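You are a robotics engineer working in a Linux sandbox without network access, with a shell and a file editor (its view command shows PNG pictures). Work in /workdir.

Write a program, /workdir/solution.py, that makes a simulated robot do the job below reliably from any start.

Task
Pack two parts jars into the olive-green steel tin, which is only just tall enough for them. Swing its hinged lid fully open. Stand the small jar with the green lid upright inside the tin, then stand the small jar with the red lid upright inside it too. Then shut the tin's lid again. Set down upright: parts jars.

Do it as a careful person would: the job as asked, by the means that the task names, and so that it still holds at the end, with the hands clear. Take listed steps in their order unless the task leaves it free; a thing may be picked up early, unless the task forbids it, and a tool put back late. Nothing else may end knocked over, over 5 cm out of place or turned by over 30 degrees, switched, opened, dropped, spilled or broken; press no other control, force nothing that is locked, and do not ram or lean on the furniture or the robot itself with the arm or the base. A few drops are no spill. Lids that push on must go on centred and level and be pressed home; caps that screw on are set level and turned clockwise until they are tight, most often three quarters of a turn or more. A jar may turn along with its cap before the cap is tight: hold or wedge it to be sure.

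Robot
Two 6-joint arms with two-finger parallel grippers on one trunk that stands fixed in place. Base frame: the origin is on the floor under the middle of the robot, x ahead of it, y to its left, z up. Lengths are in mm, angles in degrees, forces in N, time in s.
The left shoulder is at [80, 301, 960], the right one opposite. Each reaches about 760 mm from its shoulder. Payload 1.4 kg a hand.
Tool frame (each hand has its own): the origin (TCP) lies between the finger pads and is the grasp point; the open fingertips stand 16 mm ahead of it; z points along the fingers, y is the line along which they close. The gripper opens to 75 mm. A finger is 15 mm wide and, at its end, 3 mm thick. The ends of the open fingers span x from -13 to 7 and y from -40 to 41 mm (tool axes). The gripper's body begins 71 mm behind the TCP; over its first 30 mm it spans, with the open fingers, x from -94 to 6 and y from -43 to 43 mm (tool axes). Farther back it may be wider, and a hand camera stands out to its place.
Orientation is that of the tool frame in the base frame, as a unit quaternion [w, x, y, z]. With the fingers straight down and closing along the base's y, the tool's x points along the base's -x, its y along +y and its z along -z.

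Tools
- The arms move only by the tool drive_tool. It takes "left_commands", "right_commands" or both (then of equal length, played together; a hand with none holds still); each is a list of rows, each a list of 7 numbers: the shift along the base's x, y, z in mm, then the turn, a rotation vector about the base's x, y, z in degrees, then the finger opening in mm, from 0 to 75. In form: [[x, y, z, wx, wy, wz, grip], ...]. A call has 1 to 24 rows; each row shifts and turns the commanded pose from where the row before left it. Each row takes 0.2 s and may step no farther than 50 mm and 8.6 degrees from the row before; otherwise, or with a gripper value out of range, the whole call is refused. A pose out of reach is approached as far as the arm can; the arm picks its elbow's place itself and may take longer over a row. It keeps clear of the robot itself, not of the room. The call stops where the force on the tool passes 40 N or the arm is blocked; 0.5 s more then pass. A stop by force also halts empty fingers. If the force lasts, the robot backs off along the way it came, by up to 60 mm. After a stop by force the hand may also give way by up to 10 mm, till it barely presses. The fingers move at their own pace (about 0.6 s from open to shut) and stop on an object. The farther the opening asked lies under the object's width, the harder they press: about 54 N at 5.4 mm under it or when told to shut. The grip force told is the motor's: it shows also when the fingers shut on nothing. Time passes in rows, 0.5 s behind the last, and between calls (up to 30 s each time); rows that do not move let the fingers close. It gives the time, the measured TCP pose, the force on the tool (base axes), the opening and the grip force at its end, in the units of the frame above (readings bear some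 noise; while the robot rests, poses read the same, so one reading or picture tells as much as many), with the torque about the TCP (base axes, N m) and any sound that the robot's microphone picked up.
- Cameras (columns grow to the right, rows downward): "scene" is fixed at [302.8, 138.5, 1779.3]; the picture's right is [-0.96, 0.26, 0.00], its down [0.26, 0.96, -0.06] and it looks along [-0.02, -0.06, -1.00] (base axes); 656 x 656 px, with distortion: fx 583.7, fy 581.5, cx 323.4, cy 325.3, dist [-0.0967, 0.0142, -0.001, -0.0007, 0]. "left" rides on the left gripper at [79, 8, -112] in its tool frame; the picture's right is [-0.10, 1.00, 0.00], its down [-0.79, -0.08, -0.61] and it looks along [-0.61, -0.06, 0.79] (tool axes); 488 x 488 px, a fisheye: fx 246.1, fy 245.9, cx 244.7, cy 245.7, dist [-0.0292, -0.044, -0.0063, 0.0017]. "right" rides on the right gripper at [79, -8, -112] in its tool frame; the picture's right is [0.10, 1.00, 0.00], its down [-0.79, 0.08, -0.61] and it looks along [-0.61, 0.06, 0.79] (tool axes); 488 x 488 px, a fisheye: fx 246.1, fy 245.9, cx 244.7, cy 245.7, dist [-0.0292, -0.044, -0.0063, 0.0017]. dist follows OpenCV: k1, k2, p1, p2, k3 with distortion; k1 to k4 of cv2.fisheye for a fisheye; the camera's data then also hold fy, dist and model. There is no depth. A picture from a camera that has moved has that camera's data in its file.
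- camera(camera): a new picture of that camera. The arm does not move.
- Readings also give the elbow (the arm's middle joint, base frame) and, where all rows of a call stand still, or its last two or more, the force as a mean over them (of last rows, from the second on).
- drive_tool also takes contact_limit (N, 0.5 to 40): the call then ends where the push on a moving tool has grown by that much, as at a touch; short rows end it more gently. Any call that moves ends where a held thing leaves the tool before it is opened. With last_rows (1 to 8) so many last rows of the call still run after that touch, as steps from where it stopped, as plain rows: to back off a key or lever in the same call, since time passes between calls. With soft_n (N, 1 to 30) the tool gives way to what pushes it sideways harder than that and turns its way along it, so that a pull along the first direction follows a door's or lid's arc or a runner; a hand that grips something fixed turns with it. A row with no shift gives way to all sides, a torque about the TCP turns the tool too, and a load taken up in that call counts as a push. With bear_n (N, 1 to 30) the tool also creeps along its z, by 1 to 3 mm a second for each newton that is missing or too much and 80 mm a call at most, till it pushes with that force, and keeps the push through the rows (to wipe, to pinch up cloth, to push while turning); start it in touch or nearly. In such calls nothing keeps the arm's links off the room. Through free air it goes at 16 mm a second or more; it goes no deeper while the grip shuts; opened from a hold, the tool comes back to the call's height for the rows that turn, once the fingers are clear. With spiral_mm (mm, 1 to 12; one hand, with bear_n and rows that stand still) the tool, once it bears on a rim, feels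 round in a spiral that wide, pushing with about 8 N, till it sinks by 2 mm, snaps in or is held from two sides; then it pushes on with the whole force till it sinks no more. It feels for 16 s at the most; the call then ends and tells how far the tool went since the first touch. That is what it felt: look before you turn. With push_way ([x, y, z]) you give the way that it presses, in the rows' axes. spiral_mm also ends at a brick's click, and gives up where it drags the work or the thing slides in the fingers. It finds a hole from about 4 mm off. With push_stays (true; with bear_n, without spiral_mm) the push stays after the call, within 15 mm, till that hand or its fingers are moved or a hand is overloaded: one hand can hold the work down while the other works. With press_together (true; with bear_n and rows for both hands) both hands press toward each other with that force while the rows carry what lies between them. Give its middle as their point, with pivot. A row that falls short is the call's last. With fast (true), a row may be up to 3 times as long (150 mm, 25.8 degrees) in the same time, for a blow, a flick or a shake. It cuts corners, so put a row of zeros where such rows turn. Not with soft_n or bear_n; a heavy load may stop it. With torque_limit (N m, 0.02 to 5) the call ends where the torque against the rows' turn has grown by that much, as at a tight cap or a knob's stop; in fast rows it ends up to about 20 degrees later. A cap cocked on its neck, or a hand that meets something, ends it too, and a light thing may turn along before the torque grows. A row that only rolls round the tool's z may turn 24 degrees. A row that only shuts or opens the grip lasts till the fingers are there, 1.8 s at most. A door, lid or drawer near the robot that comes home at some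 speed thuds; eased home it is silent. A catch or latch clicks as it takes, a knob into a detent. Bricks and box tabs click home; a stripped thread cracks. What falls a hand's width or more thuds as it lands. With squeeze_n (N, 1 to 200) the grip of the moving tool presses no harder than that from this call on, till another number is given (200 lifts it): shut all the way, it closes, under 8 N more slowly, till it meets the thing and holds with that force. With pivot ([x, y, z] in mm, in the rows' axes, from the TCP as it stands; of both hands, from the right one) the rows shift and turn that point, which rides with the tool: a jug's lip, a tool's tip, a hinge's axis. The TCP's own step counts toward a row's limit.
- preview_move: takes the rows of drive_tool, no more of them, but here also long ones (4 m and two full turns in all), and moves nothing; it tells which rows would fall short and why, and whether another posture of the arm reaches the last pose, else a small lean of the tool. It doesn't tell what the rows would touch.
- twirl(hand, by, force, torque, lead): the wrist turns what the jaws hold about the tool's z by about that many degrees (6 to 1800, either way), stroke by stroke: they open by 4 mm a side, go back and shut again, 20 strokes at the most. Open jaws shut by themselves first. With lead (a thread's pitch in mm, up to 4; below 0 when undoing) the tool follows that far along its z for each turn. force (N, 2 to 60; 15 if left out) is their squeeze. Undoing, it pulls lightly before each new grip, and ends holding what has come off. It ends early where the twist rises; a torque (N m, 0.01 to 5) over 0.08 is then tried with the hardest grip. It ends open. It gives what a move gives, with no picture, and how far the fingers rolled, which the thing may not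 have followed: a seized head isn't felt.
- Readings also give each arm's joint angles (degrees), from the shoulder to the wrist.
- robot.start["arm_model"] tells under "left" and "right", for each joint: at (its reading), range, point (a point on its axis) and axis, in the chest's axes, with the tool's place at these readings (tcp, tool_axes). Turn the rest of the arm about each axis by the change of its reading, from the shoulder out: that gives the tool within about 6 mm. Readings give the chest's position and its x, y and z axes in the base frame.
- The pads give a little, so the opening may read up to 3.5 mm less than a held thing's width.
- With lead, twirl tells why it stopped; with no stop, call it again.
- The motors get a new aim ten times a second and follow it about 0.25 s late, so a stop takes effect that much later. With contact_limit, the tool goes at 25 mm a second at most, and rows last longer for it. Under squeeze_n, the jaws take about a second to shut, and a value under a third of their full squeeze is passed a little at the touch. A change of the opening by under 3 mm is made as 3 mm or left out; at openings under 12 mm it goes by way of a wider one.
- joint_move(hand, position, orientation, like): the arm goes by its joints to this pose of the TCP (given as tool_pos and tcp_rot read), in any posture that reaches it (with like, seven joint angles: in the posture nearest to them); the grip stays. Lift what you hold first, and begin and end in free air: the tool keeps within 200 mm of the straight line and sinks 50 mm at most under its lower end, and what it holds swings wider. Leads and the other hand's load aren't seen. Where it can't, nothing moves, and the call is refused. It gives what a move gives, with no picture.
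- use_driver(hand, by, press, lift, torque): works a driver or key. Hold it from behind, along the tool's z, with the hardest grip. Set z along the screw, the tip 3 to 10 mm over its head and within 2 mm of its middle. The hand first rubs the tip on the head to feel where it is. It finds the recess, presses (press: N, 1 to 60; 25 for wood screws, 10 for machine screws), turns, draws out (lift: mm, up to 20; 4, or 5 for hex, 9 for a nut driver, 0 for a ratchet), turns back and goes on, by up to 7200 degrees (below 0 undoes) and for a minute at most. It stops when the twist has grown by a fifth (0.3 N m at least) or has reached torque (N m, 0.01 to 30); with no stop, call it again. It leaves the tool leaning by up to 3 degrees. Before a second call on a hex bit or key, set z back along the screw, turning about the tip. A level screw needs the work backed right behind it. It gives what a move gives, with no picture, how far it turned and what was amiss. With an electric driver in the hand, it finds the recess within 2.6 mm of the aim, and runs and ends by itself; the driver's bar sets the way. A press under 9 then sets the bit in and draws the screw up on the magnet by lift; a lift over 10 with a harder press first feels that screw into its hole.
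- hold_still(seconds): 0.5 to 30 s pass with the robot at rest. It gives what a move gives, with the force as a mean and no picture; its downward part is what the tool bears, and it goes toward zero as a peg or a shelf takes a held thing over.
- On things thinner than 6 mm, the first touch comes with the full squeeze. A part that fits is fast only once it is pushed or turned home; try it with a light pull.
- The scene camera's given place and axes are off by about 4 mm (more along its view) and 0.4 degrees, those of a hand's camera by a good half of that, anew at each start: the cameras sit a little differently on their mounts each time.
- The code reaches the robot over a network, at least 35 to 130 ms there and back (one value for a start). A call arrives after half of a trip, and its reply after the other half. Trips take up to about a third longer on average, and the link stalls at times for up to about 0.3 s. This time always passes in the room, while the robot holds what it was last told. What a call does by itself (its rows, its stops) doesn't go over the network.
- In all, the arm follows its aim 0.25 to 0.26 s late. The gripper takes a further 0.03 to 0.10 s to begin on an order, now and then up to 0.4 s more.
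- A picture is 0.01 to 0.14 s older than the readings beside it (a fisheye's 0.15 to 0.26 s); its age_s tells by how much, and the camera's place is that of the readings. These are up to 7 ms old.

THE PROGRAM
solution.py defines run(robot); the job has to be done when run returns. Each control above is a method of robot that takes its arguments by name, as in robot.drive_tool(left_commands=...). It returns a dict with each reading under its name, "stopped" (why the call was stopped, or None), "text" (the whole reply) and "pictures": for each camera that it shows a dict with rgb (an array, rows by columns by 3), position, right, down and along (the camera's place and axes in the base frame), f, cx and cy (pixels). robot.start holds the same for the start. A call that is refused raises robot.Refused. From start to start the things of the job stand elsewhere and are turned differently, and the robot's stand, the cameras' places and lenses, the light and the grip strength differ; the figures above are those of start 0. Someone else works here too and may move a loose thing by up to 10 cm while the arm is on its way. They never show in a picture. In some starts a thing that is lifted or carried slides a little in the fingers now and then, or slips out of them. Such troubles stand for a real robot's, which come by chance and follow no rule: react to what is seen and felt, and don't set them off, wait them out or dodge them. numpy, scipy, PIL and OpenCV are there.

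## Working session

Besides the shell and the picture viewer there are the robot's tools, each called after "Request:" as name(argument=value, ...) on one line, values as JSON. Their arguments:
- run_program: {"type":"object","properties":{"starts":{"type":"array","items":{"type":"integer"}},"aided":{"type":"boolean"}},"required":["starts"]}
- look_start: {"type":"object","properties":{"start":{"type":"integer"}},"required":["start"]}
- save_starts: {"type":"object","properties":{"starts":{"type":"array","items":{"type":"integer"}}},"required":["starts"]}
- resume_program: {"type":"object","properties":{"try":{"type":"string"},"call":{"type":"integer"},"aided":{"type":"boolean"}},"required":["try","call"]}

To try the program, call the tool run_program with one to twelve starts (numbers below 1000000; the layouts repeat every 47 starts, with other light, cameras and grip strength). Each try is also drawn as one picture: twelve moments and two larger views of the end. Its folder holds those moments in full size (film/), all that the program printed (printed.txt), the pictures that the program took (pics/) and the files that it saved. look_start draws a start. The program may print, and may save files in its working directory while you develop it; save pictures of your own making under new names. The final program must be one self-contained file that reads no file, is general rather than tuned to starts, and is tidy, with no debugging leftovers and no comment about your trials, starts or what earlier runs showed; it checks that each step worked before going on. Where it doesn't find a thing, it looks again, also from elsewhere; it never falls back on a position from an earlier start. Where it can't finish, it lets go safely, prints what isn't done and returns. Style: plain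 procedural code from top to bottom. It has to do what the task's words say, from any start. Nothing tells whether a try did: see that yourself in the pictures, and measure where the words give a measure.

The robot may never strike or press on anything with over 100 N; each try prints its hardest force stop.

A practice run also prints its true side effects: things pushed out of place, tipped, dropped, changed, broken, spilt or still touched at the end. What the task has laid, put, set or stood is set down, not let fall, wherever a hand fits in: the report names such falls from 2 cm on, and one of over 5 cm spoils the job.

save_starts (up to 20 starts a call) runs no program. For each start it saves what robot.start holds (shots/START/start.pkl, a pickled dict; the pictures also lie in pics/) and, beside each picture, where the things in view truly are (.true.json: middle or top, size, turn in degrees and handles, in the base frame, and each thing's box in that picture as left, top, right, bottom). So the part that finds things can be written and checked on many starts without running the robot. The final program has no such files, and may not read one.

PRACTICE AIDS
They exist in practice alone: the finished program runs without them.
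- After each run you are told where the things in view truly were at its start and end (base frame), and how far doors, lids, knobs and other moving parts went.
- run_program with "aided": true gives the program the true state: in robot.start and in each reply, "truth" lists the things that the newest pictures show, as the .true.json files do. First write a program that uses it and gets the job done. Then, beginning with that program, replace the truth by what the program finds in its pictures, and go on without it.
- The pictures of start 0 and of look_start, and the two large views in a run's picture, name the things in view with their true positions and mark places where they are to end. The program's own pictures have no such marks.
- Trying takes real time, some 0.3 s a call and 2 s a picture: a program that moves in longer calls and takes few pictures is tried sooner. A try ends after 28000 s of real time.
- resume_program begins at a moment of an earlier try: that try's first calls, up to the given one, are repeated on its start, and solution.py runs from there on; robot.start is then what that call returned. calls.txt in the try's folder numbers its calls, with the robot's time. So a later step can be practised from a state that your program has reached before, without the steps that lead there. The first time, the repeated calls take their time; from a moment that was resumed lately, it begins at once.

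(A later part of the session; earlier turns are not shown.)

View /workdir/pics/a.png

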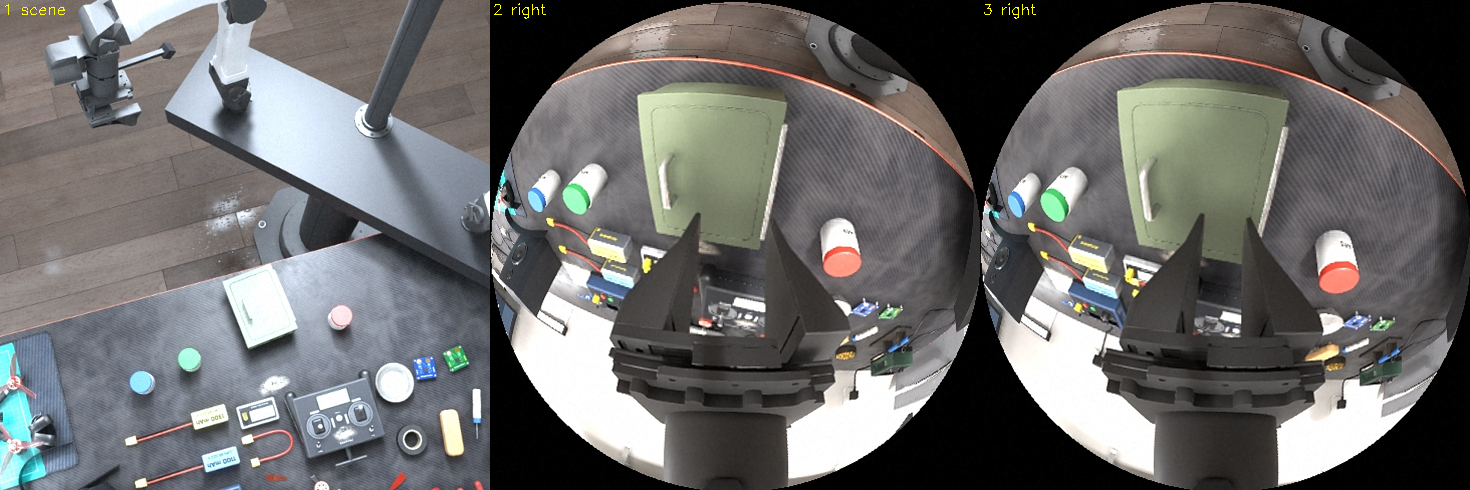

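```bash
cd /workdir; ls; wc -l src/*.py dev/log.py; cat dev/build.sh
```

```text
dev
pics
runs
shots
solution.py
src
src_v2
src_v3
start0
  163 src/a_geometry.py
  376 src/b_vision.py
  388 src/c_planning.py
  215 src/d_motion.py
  363 src/e_job.py
   66 dev/log.py
 1571 total
#!/bin/sh
# build.sh [python statement for dev, e.g. "FAULT=dict(seed=0,colours=['red'],rows=(10,40))"]
cd /workdir && cat src/[a-e]_*.py dev/log.py > solution.py && echo "$1" >> solution.py && python3 -c "exec(open('solution.py').read())"
```

```bash
cd /workdir; cat src/a_geometry.py src/b_vision.py
```

```text
"""Open the olive tin, stand the green-lidded and the red-lidded jar in it, and shut it again.

Lengths are in mm. Poses are 4 x 4 matrices. The tin's frame stands on the bench under its middle,
with x along the hinge and y toward the hinge. A jar's frame lies in the middle of its lid's top.
"""
import contextlib

import cv2
import numpy as np
from scipy.spatial.transform import Rotation

BENCH = 750.0
TIN_HALF = np.array([75.0, 55.0, 31.0])
HINGE = np.array([0.0, 57.0, 63.0])
LID_MIDDLE = np.array([0.0, -57.4, -3.5])   # seen from the hinge, with the lid shut
LID_HALF = np.array([77.3, 56.9, 5.0])
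BAR = np.array([0.0, -87.0, 22.2])          # the handle's bar, seen from the hinge
BAR_HALF = 22.0
BAR_RADIUS = 3.0
ROD = np.array([0.0, 1.2, 0.3])             # the hinge's rod
ROD_HALF = 60.0
ROD_RADIUS = 2.6
LID_OPEN = 100.0
JAR_RADIUS = 23.0
JAR_HEIGHT = 58.0
CAP_RADIUS = 22.5
CAP_HEIGHT = 11.0

HANDS = ("left", "right")
ARM_BASE = {"left": np.array([60.0, 300.0, 960.0]), "right": np.array([60.0, -300.0, 960.0])}
JOINT_ERROR = {hand: np.zeros(6) for hand in HANDS}   # true minus read angles, learnt from the hands' cameras
UP = np.array([0.0, 0.0, 1.0])


# ---------------------------------------------------------------- poses

def turn(vector):
    """Rotation matrices from rotation vectors in degrees."""
    vector = np.radians(np.asarray(vector, float))
    angle = np.linalg.norm(vector, axis=-1)[..., None, None]
    cross = np.cross(np.eye(3), vector[..., None, :]) / (angle + 1e-12)
    return np.eye(3) + np.sin(angle) * cross + (1 - np.cos(angle)) * cross @ cross


def turn_about(axis, degrees):
    return turn(np.asarray(degrees, float)[..., None] * np.asarray(axis, float))


def turn_vector(rot):
    rot = np.asarray(rot)
    return np.degrees(Rotation.from_matrix(rot.reshape(-1, 3, 3)).as_rotvec()).reshape(rot.shape[:-1])


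def make_pose(place, rot=np.eye(3)):
    place, rot = np.asarray(place, float), np.asarray(rot, float)
    pose = np.zeros(np.broadcast_shapes(place.shape[:-1], rot.shape[:-2]) + (4, 4))
    pose[..., :3, :3] = rot
    pose[..., :3, 3] = place
    pose[..., 3, 3] = 1.0
    return pose


def shifted(pose, shift):
    return make_pose(pose[..., :3, 3] + shift, pose[..., :3, :3])


def apply(pose, points):
    return np.asarray(points, float) @ np.swapaxes(pose[..., :3, :3], -1, -2) + pose[..., None, :3, 3]


def into(pose, points):
    return (points - pose[:3, 3]) @ pose[:3, :3]


def unit(vector):
    return vector / (np.linalg.norm(vector, axis=-1, keepdims=True) + 1e-9)


def yaw_of(pose):
    return np.degrees(np.arctan2(pose[..., 1, 0], pose[..., 0, 0]))


def middle_of(jar):
    return jar[:3, 3] - JAR_HEIGHT / 2 * jar[:3, 2]


def lying_jar(middle, yaw):
    """The pose of a jar that lies on the bench over this place, with its lid toward this yaw."""
    on_side = make_pose([*middle, BENCH + JAR_RADIUS], turn_about(UP, yaw) @ turn_about([0, 1, 0], 90))
    return on_side @ make_pose(JAR_HEIGHT / 2 * UP)


def lid_frame(tin, angle):
    """The frame at the hinge that swings with the lid."""
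    return tin @ make_pose(HINGE, turn_about([-1, 0, 0], angle))


def tin_boxes(tin, angle):
    return [(tin @ make_pose([0, 0, TIN_HALF[2]]), TIN_HALF),
            (lid_frame(tin, angle) @ make_pose(LID_MIDDLE), LID_HALF)]


# ---------------------------------------------------------------- the arm's shape

def solve_arm(hand, poses, least_bend=0.0):
    """Joint angles, and the elbow and wrist points, for tool poses. Toward a pose too far away the arm just points."""
    x, z = poses[..., :3, 0], poses[..., :3, 2]
    lower_wrist = poses[..., :3, 3] - 44.0 * x - 166.3 * z
    arm = lower_wrist - ARM_BASE[hand]
    swing = np.arctan2(arm[..., 1], arm[..., 0])
    out = np.stack([np.cos(swing), np.sin(swing), 0 * swing], -1)
    pitch = np.arctan2((z * out).sum(-1), z[..., 2]) % (2 * np.pi)
    far = np.hypot(arm[..., 0], arm[..., 1]) - 20.0 - 74.0 * np.sin(pitch)
    high = arm[..., 2] - 74.0 * np.cos(pitch)
    upper, fore, crank = 264.0, np.hypot(245.0, 60.0), np.arctan2(60.0, 245.0)
    bend = np.arccos(np.clip((far ** 2 + high ** 2 - upper ** 2 - fore ** 2) / (2 * upper * fore), -1, np.cos(np.radians(least_bend))))
    shoulder = np.arctan2(far, high) - np.arctan2(fore * np.sin(bend), upper + fore * np.cos(bend))
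    side = np.arcsin(np.clip((z * np.cross(UP, out)).sum(-1), -1, 1))
    x_unrolled = np.cos(pitch)[..., None] * out - np.sin(pitch)[..., None] * UP
    roll = np.arctan2((x * np.cross(z, x_unrolled)).sum(-1), (x * x_unrolled).sum(-1))
    joints = np.degrees(np.stack([swing, shoulder, bend + crank, pitch - shoulder - bend - crank, side, roll], -1))
    elbow = ARM_BASE[hand] + (20.0 + upper * np.sin(shoulder))[..., None] * out + (upper * np.cos(shoulder))[..., None] * UP
    upper_wrist = ARM_BASE[hand] + (20.0 + far)[..., None] * out + high[..., None] * UP
    return joints, elbow, upper_wrist, lower_wrist - 70.0 * x_unrolled


def finger_balls(opening):
    """Balls (x, y, z, radius) in the tool frame that fill both wedge-shaped fingers."""
    balls = []
    for z in (14, 9, 3, -4, -12, -21, -31, -42, -53):
        radius = 1.5 + (16 - z) * 0.135
        back = np.interp(-z, [-16, 0, 20, 40, 58], [-8, -22, -43, -72, -97])
        count = int(np.ceil((7 - back - 2 * radius) / (5 + radius))) + 1
        for x in np.linspace(back + radius, 7 - radius, count):
            balls += [(x, sign * (opening / 2 + radius), z, radius) for sign in (-1, 1)]
    return np.array(balls)


def hand_balls(hand, opening):
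    """Balls in the tool frame that fill the fingers, the gripper's body and the camera on its stalk."""
    wide = opening / 2 + 16
    side = 8.0 if hand == "left" else -8.0
    balls = [(x, y, -65, 9) for x in np.linspace(-89, 0, 7) for y in (-wide, wide)]
    balls += [(x, y, -77, 14) for x in (-82, -44, -6) for y in (-31, -10, 10, 31)]
    balls += [(-44, 0, z, 31) for z in (-110, -140, -170)]
    balls += [(x, side * x / 85, -130 + x / 10, 8) for x in range(0, 75, 12)]
    balls += [(86, side, -121, 18)]
    return np.vstack([finger_balls(opening), balls])


def arm_balls(hand, poses):
    """Balls in the base frame that fill the wrist, the forearm and the upper arm."""
    _, elbow, wrist, motor = solve_arm(hand, poses)
    centres = [motor] + [wrist + (elbow - wrist) * s for s in np.linspace(0, 1, 7)]
    centres += [elbow + (ARM_BASE[hand] - elbow) * s for s in (0.25, 0.5, 0.75)]
    return np.stack(centres, -2), np.array([42.0] + [48.0] * 10)


def body_balls(hand, poses, opening):
    balls = hand_balls(hand, opening)
    centres, radii = arm_balls(hand, poses)
    return np.concatenate([apply(poses, balls[:, :3]), centres], -2), np.concatenate([balls[:, 3], radii])


# ---------------------------------------------------------------- pictures

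def project(view, points):
    """Pixel places of base-frame points; points behind the camera land far outside the picture."""
    local = (points - view["position"]) @ view["axes"]
    k = view["dist"]
    if view["model"] == "fisheye":
        off_axis = np.hypot(local[..., 0], local[..., 1]) + 1e-9
        angle = np.arctan2(off_axis, local[..., 2])
        a2 = np.minimum(angle, 1.25) ** 2
        scale = angle * (1 + a2 * (k[0] + a2 * (k[1] + a2 * (k[2] + a2 * k[3])))) / off_axis
        u, v = local[..., 0] * scale, local[..., 1] * scale
    else:
        depth = np.maximum(local[..., 2], 1.0)
        x, y = local[..., 0] / depth, local[..., 1] / depth
        r2 = np.minimum(x * x + y * y, 1.5)
        scale = 1 + r2 * (k[0] + r2 * (k[1] + r2 * k[4]))
        u = x * scale + 2 * k[2] * x * y + k[3] * (r2 + 2 * x * x)
        v = y * scale + k[2] * (r2 + 2 * y * y) + 2 * k[3] * x * y
    return np.clip(np.stack([view["f"] * u + view["cx"], view["fy"] * v + view["cy"]], -1), -5000, 5000)


def sample(image, pixels):
    flat = pixels.reshape(-1, 2).astype(np.float32)
    padded = np.zeros((-(-max(len(flat), 1) // 1000) * 1000, 2), np.float32)
    padded[:len(flat)] = flat
    values = cv2.remap(image, padded.reshape(-1, 1000, 2), None, cv2.INTER_LINEAR, borderMode=cv2.BORDER_CONSTANT)
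    return values.reshape(-1)[:len(flat)].reshape(pixels.shape[:-1])


def masked(view, centres, radii):
    """The view with the parts that these balls cover marked as unseen."""
    seen = view["seen"].copy()
    distances = np.linalg.norm(centres - view["position"], axis=1)
    for pixel, distance, radius in zip(project(view, centres), distances, radii):
        if distance > radius + 25:
            size = view["f"] * radius / distance * 1.15 + 5
            cv2.circle(seen, (int(pixel[0]), int(pixel[1])), int(size), 0.0, -1)
    return {**view, "seen": seen}


def make_view(picture, correction=np.eye(4)):
    """A picture with its camera, its colour maps, and a mask of what can be seen in it."""
    view = {key: picture[key] for key in ("f", "cx", "cy")}
    view["fy"] = picture.get("fy", picture["f"])
    view["model"] = picture.get("model", "radial")
    view["dist"] = np.append(np.asarray(picture.get("dist", []), float), np.zeros(5))
    view["position"] = apply(correction, [picture["position"]])[0]
    left, _, right = np.linalg.svd(np.array([picture["right"], picture["down"], picture["along"]], float).T)
    view["axes"] = correction[:3, :3] @ left @ right
    rgb = cv2.GaussianBlur(np.asarray(picture["rgb"], np.float32), (0, 0), 0.8)
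    rows, columns = np.indices(rgb.shape[:2])
    view["seen"] = np.ones(rgb.shape[:2], np.float32)
    if view["model"] == "fisheye":
        view["seen"][np.hypot(columns - view["cx"], rows - view["cy"]) > 0.48 * rgb.shape[0]] = 0.0

    view["blown out"] = cv2.morphologyEx((rgb.min(2) > 246).astype(np.float32), cv2.MORPH_OPEN, np.ones((9, 9)))

    # Most of the room is grey, which gives the white balance.
    total = rgb.sum(2) + 1.0
    usable = (view["seen"] > 0) & (total > 60) & (rgb.max(2) < 245)
    shares = (rgb / total[..., None])[usable]
    shares = shares[shares[:, 1] < np.quantile(shares[:, 1], 0.2) + 0.014]
    rgb = rgb / (3 * np.median(shares, 0)).astype(np.float32)
    red, green, blue = rgb[..., 0], rgb[..., 1], rgb[..., 2]
    view["light"] = rgb.sum(2) + 25.0
    view["green"] = np.maximum(np.minimum(green - red - 1.5 * np.maximum(red - blue, 0), 2 * (green - blue)), 0)
    view["red"] = np.maximum(red - np.maximum(green, blue) - np.maximum(green - blue, 0), 0)
    view["blue"] = np.maximum(blue - np.maximum(red, green), 0)
    vivid = np.maximum((green - red) / view["light"] - 0.09, (red - blue) / view["light"] - 0.15)
    view["olive"] = np.maximum(2 * green - red - blue, 0) * np.clip(1 - vivid / 0.04, 0, 1)
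    view["olive share"] = np.minimum(view["olive"] / view["light"] / 0.07, 1.0).astype(np.float32)
    view["white"] = rgb.min(2)
    for colour in ("green", "red", "blue", "white"):
        view[colour + " share"] = np.log1p(view[colour] / 12).astype(np.float32) / 2
    return view


def ray_meets_box(eye, points, box, half):
    start, way = into(box, eye), (points - eye) @ box[:3, :3] + 1e-9
    near, far = (-half - start) / way, (half - start) / way
    enter, leave = np.minimum(near, far).max(-1), np.maximum(near, far).min(-1)
    return (enter < leave) & (leave > 0), enter


def metal_outline(eye, tin, angle):
    """Both edges of the handle's bar and posts and of the hinge's rod, where they stand before the paint."""
    lid = lid_frame(tin, angle)
    on_bar = [BAR + [x, 0, 0] for x in np.linspace(6 - BAR_HALF, BAR_HALF - 6, 8)]
    on_rod = [ROD + [x, 0, 0] for x in np.linspace(4 - ROD_HALF, ROD_HALF - 4, 16)]
    on_posts = [BAR + [x, 0, z] for x in (-BAR_HALF, BAR_HALF) for z in (-15, -11, -7)]
    centres = apply(lid, on_bar + on_rod + on_posts)
    radii = np.repeat([BAR_RADIUS, ROD_RADIUS, BAR_RADIUS], [len(on_bar), len(on_rod), len(on_posts)])[:, None]
    along = np.array([lid[:3, 0]] * len(on_bar + on_rod) + [lid[:3, 2]] * len(on_posts))
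    across = np.cross(along, unit(centres - eye))
    shown = np.linalg.norm(across, axis=1) > 0.4
    parts = []
    for side in (unit(across), -unit(across)):
        edges = centres + radii * side
        backed = np.any([ray_meets_box(eye, edges + 4 * side, *box)[0] for box in tin_boxes(tin, angle)], 0)
        hits = [ray_meets_box(eye, edges, *box) for box in tin_boxes(tin, angle)]
        hidden = np.any([hit & (at < 1 - 2 / np.linalg.norm(edges - eye, axis=1)) for hit, at in hits], 0)
        parts.append(np.hstack([edges, -side, along, np.ones((len(side), 1))])[shown & backed & ~hidden])
    return np.vstack(parts)


def tin_outline(eye, tin, angle):
    """Points on the tin's outline as seen from the eye: place, outward way, way along, and 1 on the lid."""
    boxes = tin_boxes(tin, angle)
    parts = []
    for index, (box, half) in enumerate(boxes):
        local = into(box, eye)
        for along in range(3):
            a, b = (along + 1) % 3, (along + 2) % 3
            for sign_a in (-1, 1):
                for sign_b in (-1, 1):
                    if (sign_a * local[a] > half[a]) == (sign_b * local[b] > half[b]):
                        continue
                    count = max(1, int(half[along] / 2.5))
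                    points = np.zeros((count, 3))
                    points[:, along] = ((np.arange(count) + 0.5) / count * 2 - 1) * max(half[along] - 3, 0)
                    points[:, a], points[:, b] = sign_a * half[a], sign_b * half[b]
                    points = apply(box, points)
                    other, other_half = boxes[1 - index]
                    points = points[~ray_meets_box(eye, points, other, other_half + 0.3)[0]]
                    outward = sign_a * box[:3, a] + sign_b * box[:3, b]
                    parts.append(np.hstack([points, np.tile([*outward, *box[:3, along], index], (len(points), 1))]))
    parts = np.vstack(parts)
    parts = parts[~ray_meets_box(eye, parts[:, :3], lid_frame(tin, angle) @ make_pose(ROD), np.array([ROD_HALF + 2, 4, 4]))[0]]
    parts = np.vstack([parts, metal_outline(eye, tin, angle)])
    return parts[:, :3], parts[:, 3:6], parts[:, 6:9], parts[:, 9]


def jar_outline(eye, jar, _=0.0):
    """The same for a jar, with 0 on its lid and 1 on its white body. A lid's top mirrors when seen at a slant."""
    local = into(jar, eye)
    away = np.hypot(local[0], local[1]) + 1e-9
    rise = np.degrees(np.arctan2(local[2], away))
    around = np.linspace(0, 2 * np.pi, 60, endpoint=False)
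    sides = np.arctan2(local[1], local[0]) + np.array([-1, 1]) * np.arccos(min(CAP_RADIUS / away, 1.0))
    ring, sides = (np.stack([np.cos(a), np.sin(a), 0 * a], 1) for a in (around, sides))
    near = ring @ local > CAP_RADIUS
    upper = ring[near] if rise < 4 else ring[~near] if rise > 24 else []
    lower = ring[near] if local[2] > -JAR_HEIGHT else ring[~near]
    count = 9 * np.cos(np.radians(rise)) ** 4
    parts = [(*r * CAP_RADIUS, *r + UP, *np.cross(UP, r), 0) for r in upper]
    parts += [(*r * CAP_RADIUS - CAP_HEIGHT * UP, *r / 2 - UP, *np.cross(UP, r), 0) for r in ring[near]]
    parts += [(*r * CAP_RADIUS - depth * UP, *r, *UP, 0) for r in sides for depth in np.linspace(3, 8, int(count / 2))]
    parts += [(*r * JAR_RADIUS - depth * UP, *r, *UP, 1) for r in sides for depth in np.linspace(20, 54, int(count * 1.6))]
    parts += [(*r * JAR_RADIUS - JAR_HEIGHT * UP, *r / 2 - UP, *np.cross(UP, r), 1) for r in lower]
    parts = np.array(parts)
    parts = parts[np.linalg.norm(np.cross(parts[:, 6:9], unit(parts[:, :3] - local)), axis=1) > 0.45]
    rot = jar[:3, :3]
    return apply(jar, parts[:, :3]), parts[:, 3:6] @ rot.T, parts[:, 6:9] @ rot.T, parts[:, 9]


def cap_outline(eye, jar, _=0.0):
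    outline = jar_outline(eye, jar)
    return [values[outline[3] == 0] for values in outline]


def body_outline(eye, jar, _=0.0):
    points, outward, along, on_body = jar_outline(eye, jar)
    return [values[on_body == 1] for values in (points, outward, along, 1 - on_body)]


def outline_pixels(view, points, outward, along):
    pixels = project(view, points)
    tangent = unit(project(view, points + along) - pixels)
    normal = np.stack([-tangent[:, 1], tangent[:, 0]], 1)
    normal *= np.sign(((project(view, points + outward) - pixels) * normal).sum(1))[:, None]
    return pixels, normal


def search_bench(view, colour, outline, guess, span, yaws, angles=(0.0,)):
    """The best match of an outline over places around the guess: its score, pose and lid angle."""
    pixel_size = np.linalg.norm(guess[:3, 3] - view["position"]) / view["f"]
    step = max(span / 8, 3.0)
    reach = max(step / pixel_size, 2.5)
    image = cv2.GaussianBlur(view[colour + " share"], (0, 0), reach / 2)
    ticks = np.arange(-span, span + 0.1, step)
    shifts = np.array([(x, y, 0.0) for x in ticks for y in ticks])
    best = (-1.0, guess, angles[0])
    for angle in angles:
        for yaw in yaws:
            pose = make_pose(guess[:3, 3], turn_about(UP, yaw) @ guess[:3, :3])
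            points, outward, along, _ = (part[::2] for part in outline(view["position"], pose, angle))
            normal = outline_pixels(view, points, outward, along)[1] * reach
            pixels = project(view, points + shifts[:, None])
            seen = sample(view["seen"], pixels)
            contrast = (sample(image, pixels - normal) - sample(image, pixels + normal)) * seen
            scores = contrast.sum(1) / np.maximum(seen.sum(1), 0.6 * len(points))
            if scores.max() > best[0]:
                best = (scores.max(), shifted(pose, shifts[scores.argmax()]), angle)
    return best


def fit_outline(view, colour, outline, pose, angle, loose, reaches=(12, 9, 6, 4, 3, 3), axes=np.eye(3)):
    """Pull an outline onto the colour's edges.

    loose tells how far the shift (3) and the turn (3) in the given axes, and the lid's angle, may stray from the guess.
    Returns the pose, the angle, the share of the seen outline that lies on an edge, and the share seen.
    """
    loose = np.maximum(np.asarray(loose, float), 1e-3)
    moved = np.zeros(7)
    matched = seen_share = 0.0
    for reach in reaches:
        points, outward, along, on_lid = outline(view["position"], pose, angle)
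        pixels, normal = outline_pixels(view, points, outward, along)
        offsets = np.arange(-reach - 1.5, reach + 1.6, 0.5)
        lines = pixels[:, None] + offsets[:, None] * normal[:, None]
        seen = sample(view["seen"], lines[:, len(offsets) // 2 - 6:len(offsets) // 2 + 7]).min(1) > 0.5
        seen_share = seen.mean()
        if seen.sum() < 12:
            return pose, angle, 0.0, seen_share
        coloured = (on_lid == 0) | (colour == "olive")
        share, strength = (np.where(coloured[:, None], sample(view[colour + kind], lines), sample(view["white" + kind], lines))
                           for kind in (" share", ""))
        drop = (share[:, :-6] - share[:, 6:]) * (sample(view["seen"], lines[:, 3:-3]) > 0.5)
        places = offsets[3:-3]
        peak = (drop * (1 - 0.4 * (places / reach) ** 2)).argmax(1)
        found = seen & (drop[np.arange(len(peak)), peak] > 0.3 * max(np.quantile(drop.max(1)[seen], 0.7), 0.15))
        slope = np.maximum(strength[:, 2:-4] - strength[:, 4:-2], 0) ** 2 * (np.abs(places - places[peak][:, None]) <= 2.0)
        error = (slope * places).sum(1) / (slope.sum(1) + 1e-9)
        found &= slope.sum(1) > 0

        hinge = lid_frame(pose, angle)
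        motions = [np.tile(axis, (len(points), 1)) for axis in axes.T]
        motions += [np.cross(np.radians(axis), points - pose[:3, 3]) for axis in axes.T]
        motions += [np.cross(-np.radians(hinge[:3, 0]), points - hinge[:3, 3]) * on_lid[:, None]]
        effect = np.stack([((project(view, points + 0.1 * m) - pixels) * normal).sum(1) * 10 for m in motions], 1)
        change = np.zeros(7)
        for width in (reach, reach / 2, reach / 3, reach / 4):
            weight = found / (1 + ((error - effect @ change) / max(width, 0.7)) ** 2) ** 2 / 4.0
            change = np.linalg.solve((effect.T * weight) @ effect + np.diag(loose ** -2),
                                     (effect.T * weight) @ error - moved / loose ** 2)
        moved += change
        pose = make_pose(pose[:3, 3] + axes @ change[:3], turn(axes @ change[3:6]) @ pose[:3, :3])
        angle += change[6]
        matched = (found & coloured & (np.abs(error - effect @ change) < 1.5)).sum() / max((seen & coloured).sum(), 12)
    return pose, angle, matched, seen_share



# ---------------------------------------------------------------- finding things

CELL = 2.5
HAND_SIGHT = 660.0          # farther off, things are too small in a hand's camera
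WORK_AREA = np.stack(np.meshgrid(np.arange(120, 900, CELL), np.arange(-560, 560, CELL), indexing="ij"), -1)


def from_above(view, image, height):
    """A picture redrawn over the work area, for what lies at this height."""
    points = np.dstack([WORK_AREA, np.full(WORK_AREA.shape[:2], height)])
    redrawn = cv2.remap(image.astype(np.float32), project(view, points).astype(np.float32), None, cv2.INTER_LINEAR)
    return redrawn * (np.linalg.norm(points - view["position"], axis=-1) < HAND_SIGHT) if view["from hand"] else redrawn


def ring_mean(image, inner, outer):
    reach = int(outer / CELL)
    distance = np.hypot(*np.mgrid[-reach:reach + 1, -reach:reach + 1]) * CELL
    kernel = ((distance >= inner) & (distance <= outer)).astype(np.float32)
    return cv2.filter2D(image, -1, kernel / kernel.sum(), borderType=cv2.BORDER_CONSTANT)


def peaks_of(scores, count, apart):
    scores = scores.copy()
    for _ in range(count):
        cell = np.unravel_index(scores.argmax(), scores.shape)
        yield WORK_AREA[cell], scores[cell]
        scores[np.linalg.norm(WORK_AREA - WORK_AREA[cell], axis=-1) < apart] = -1.0


def handle_evidence(view, tin, angle):
    """How clearly the bare metal bar shows before the paint, from 0 to 1."""
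    lid = lid_frame(tin, angle)
    centres = apply(lid, [BAR + [x, 0, 0] for x in np.linspace(-16, 16, 9)])
    across = unit(np.cross(lid[:3, 0], centres - view["position"]))
    pixels = project(view, centres + np.array([-10, -2, 0, 2, 10.0])[:, None, None] * across)
    paint = sample(view["olive share"], pixels)
    shown = sample(view["seen"], pixels).min(0)
    return float(np.mean(shown * (1 - paint[1:4].min(0) / (paint[[0, 4]].min(0) + 0.02)).clip(0, 1)))


def slack_of(view):
    """How far a level thing on the bench may seem shifted and turned, as the camera's pose is not exact."""
    return [20, 20, 12, 3, 3, 6] if view["from hand"] else [15, 15, 3, 0.3, 0.3, 6]


def match_tin(view, tin, angle):
    """The outline fitted near a guess: how well it fits (0 if it does not), the tin's pose, and its lid's angle."""
    tin = search_bench(view, "olive", tin_outline, tin, 9, (-6, -3, 0, 3, 6), (angle,))[1]
    tin, fitted, matched, seen = fit_outline(view, "olive", tin_outline, tin, angle,
                                             slack_of(view) + [8 if angle else 2], (6, 4, 3, 3))
    score = matched + 0.3 * (handle_evidence(view, tin, fitted) if angle == 0 else 0.5)
    return score * (matched > 0.72 and seen > 0.6), make_pose([*tin[:2, 3], BENCH], turn_about(UP, yaw_of(tin))), fitted


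def find_tin(view, angles, last=None):
    """The tin's pose and its lid's angle, wherever it stands in the work area, or None."""
    view = {**view, "seen": view["seen"] * (1 - view["blown out"])}
    fits = [(0.0, None, None)] if last is None else [match_tin(view, last, angles[0])]
    paint = from_above(view, view["olive share"] * view["seen"], BENCH + 55)
    for place, cover in peaks_of(ring_mean(paint, 0, 55) - 0.7 * ring_mean(paint, 125, 145), 3, 60):
        for angle in angles:
            if cover < 0.12 or max(fit[0] for fit in fits) > 1.05:
                break
            for first_yaw in range(0, 360, 90):
                yaws = range(first_yaw, first_yaw + 90, 10)
                guess = search_bench(view, "olive", tin_outline, make_pose([*place, BENCH]), 48, yaws, (angle,))[1]
                fits.append(match_tin(view, guess, angle))
    score, tin, angle = max(fits, key=lambda fit: fit[0])
    return (tin, angle) if score > 0 else None


def locate_tin(view, tin, angles, angle_slack):
    """The tin's pose and its lid's angle as a hand's camera shows them near the expected pose, or None."""
    guesses = [(tin, angles[0])]
    for yaws in ((-8, -5), (-2, 0, 2), (5, 8)):
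        guesses.append(search_bench(view, "olive", tin_outline, tin, 30, yaws, angles)[1:])
    fits = [fit_outline(view, "olive", tin_outline, *guess, slack_of(view) + [angle_slack]) for guess in guesses]
    pose, angle, matched, seen = max(fits, key=lambda fit: fit[2])
    LOG('locate_tin', matched, seen, (pose - tin)[:3, 3], turn_vector(pose[:3, :3] @ tin[:3, :3].T), angle)
    return (pose, angle) if matched > 0.68 and seen > 0.3 else None


def find_standing_jar(view, colour):
    """The pose of the standing jar with this lid, wherever it is in the work area, or None."""
    strength = from_above(view, view[colour + " share"], BENCH + JAR_HEIGHT - 2)
    seen = from_above(view, view["seen"], BENCH + JAR_HEIGHT - 2)
    inside, around = ring_mean(strength, 0, 18), ring_mean(strength, 29, 35)
    spread = np.sqrt(np.maximum(ring_mean(strength ** 2, 0, 18) - inside ** 2, 0))
    spread += np.abs(ring_mean(strength, 0, 7) - inside) / 2
    scores = (inside - around - 2 * spread) / (inside + 0.1) * (ring_mean(seen, 0, 18) > 0.5)
    glare = np.clip((ring_mean(from_above(view, view["light"], BENCH + JAR_HEIGHT - 2), 0, 18) - 500) / 150, 0, 1)
    best = (1.4, None)
    for place, score in peaks_of(scores * (1 + 0.4 * glare), 3, 40):
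        jar, _, matched, shown = fit_outline(view, colour, cap_outline, make_pose([*place, BENCH + JAR_HEIGHT]), 0.0,
                                             slack_of(view)[:5] + [0, 0], (5, 3, 3))
        LOG('find_jar', colour, place, score, matched, shown) if DEV_FIND else None
        if shown > 0.6 and score + matched > best[0]:
            best = (score + matched, make_pose([*jar[:2, 3], BENCH + JAR_HEIGHT]))
    return best[1]


def find_lying_jar(view, colour):
    """The pose of the jar with this lid where it has fallen on its side, or None."""
    strength = from_above(view, view[colour + " share"] * view["seen"], BENCH + 1.7 * JAR_RADIUS)
    slack = slack_of(view)[:5] + [20, 0]
    best = (1.77, None)
    for place, _ in peaks_of(ring_mean(strength, 0, 12) - ring_mean(strength, 29, 35), 5, 40):
        for yaw in range(0, 360, 45):
            jar = lying_jar(place - 24 * turn_about(UP, yaw)[:2, 0], yaw)
            jar = search_bench(view, colour, cap_outline, jar, 15, (-15, 0, 15))[1]
            jar, _, matched, shown = fit_outline(view, colour, jar_outline, jar, 0.0, slack, (6, 4, 3, 3))
            if matched > 0.77 and shown > 0.8:
                matched += fit_outline(view, "white", body_outline, jar, 0.0, [1.0] * 7, (3,))[2]
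                LOG('find_lying', colour, jar[:3, 3], yaw, matched, shown) if DEV_FIND else None
                if matched > best[0]:
                    best = (matched, lying_jar(middle_of(jar)[:2], np.degrees(np.arctan2(jar[1, 2], jar[0, 2]))))
    return best[1]


def find_jar(view, colour):
    jar = find_standing_jar(view, colour)
    return find_lying_jar(view, colour) if jar is None and colour != "blue" else jar


def locate_jar(view, colour, jar, span, slack=(15, 15, 10, 2, 2, 8), axes=np.eye(3), outline=jar_outline):
    """A jar's pose as a hand's camera shows it near the expected one, or None."""
    guesses = [jar] + [search_bench(view, colour, cap_outline, shifted(jar, rise * UP), span, (0,))[1] for rise in (0, -8, 8)]
    fits = [fit_outline(view, colour, outline, guess, 0.0, [*slack, 0], axes=axes) for guess in guesses]
    pose, _, matched, seen = max(fits, key=lambda fit: fit[2] - 0.002 * np.linalg.norm((fit[0] - jar)[:3, 3]))
    LOG('locate_jar', colour, matched, seen, (pose - jar)[:3, 3], turn_vector(pose[:3, :3] @ jar[:3, :3].T))
    return pose if matched > 0.66 and seen > 0.4 else None
```

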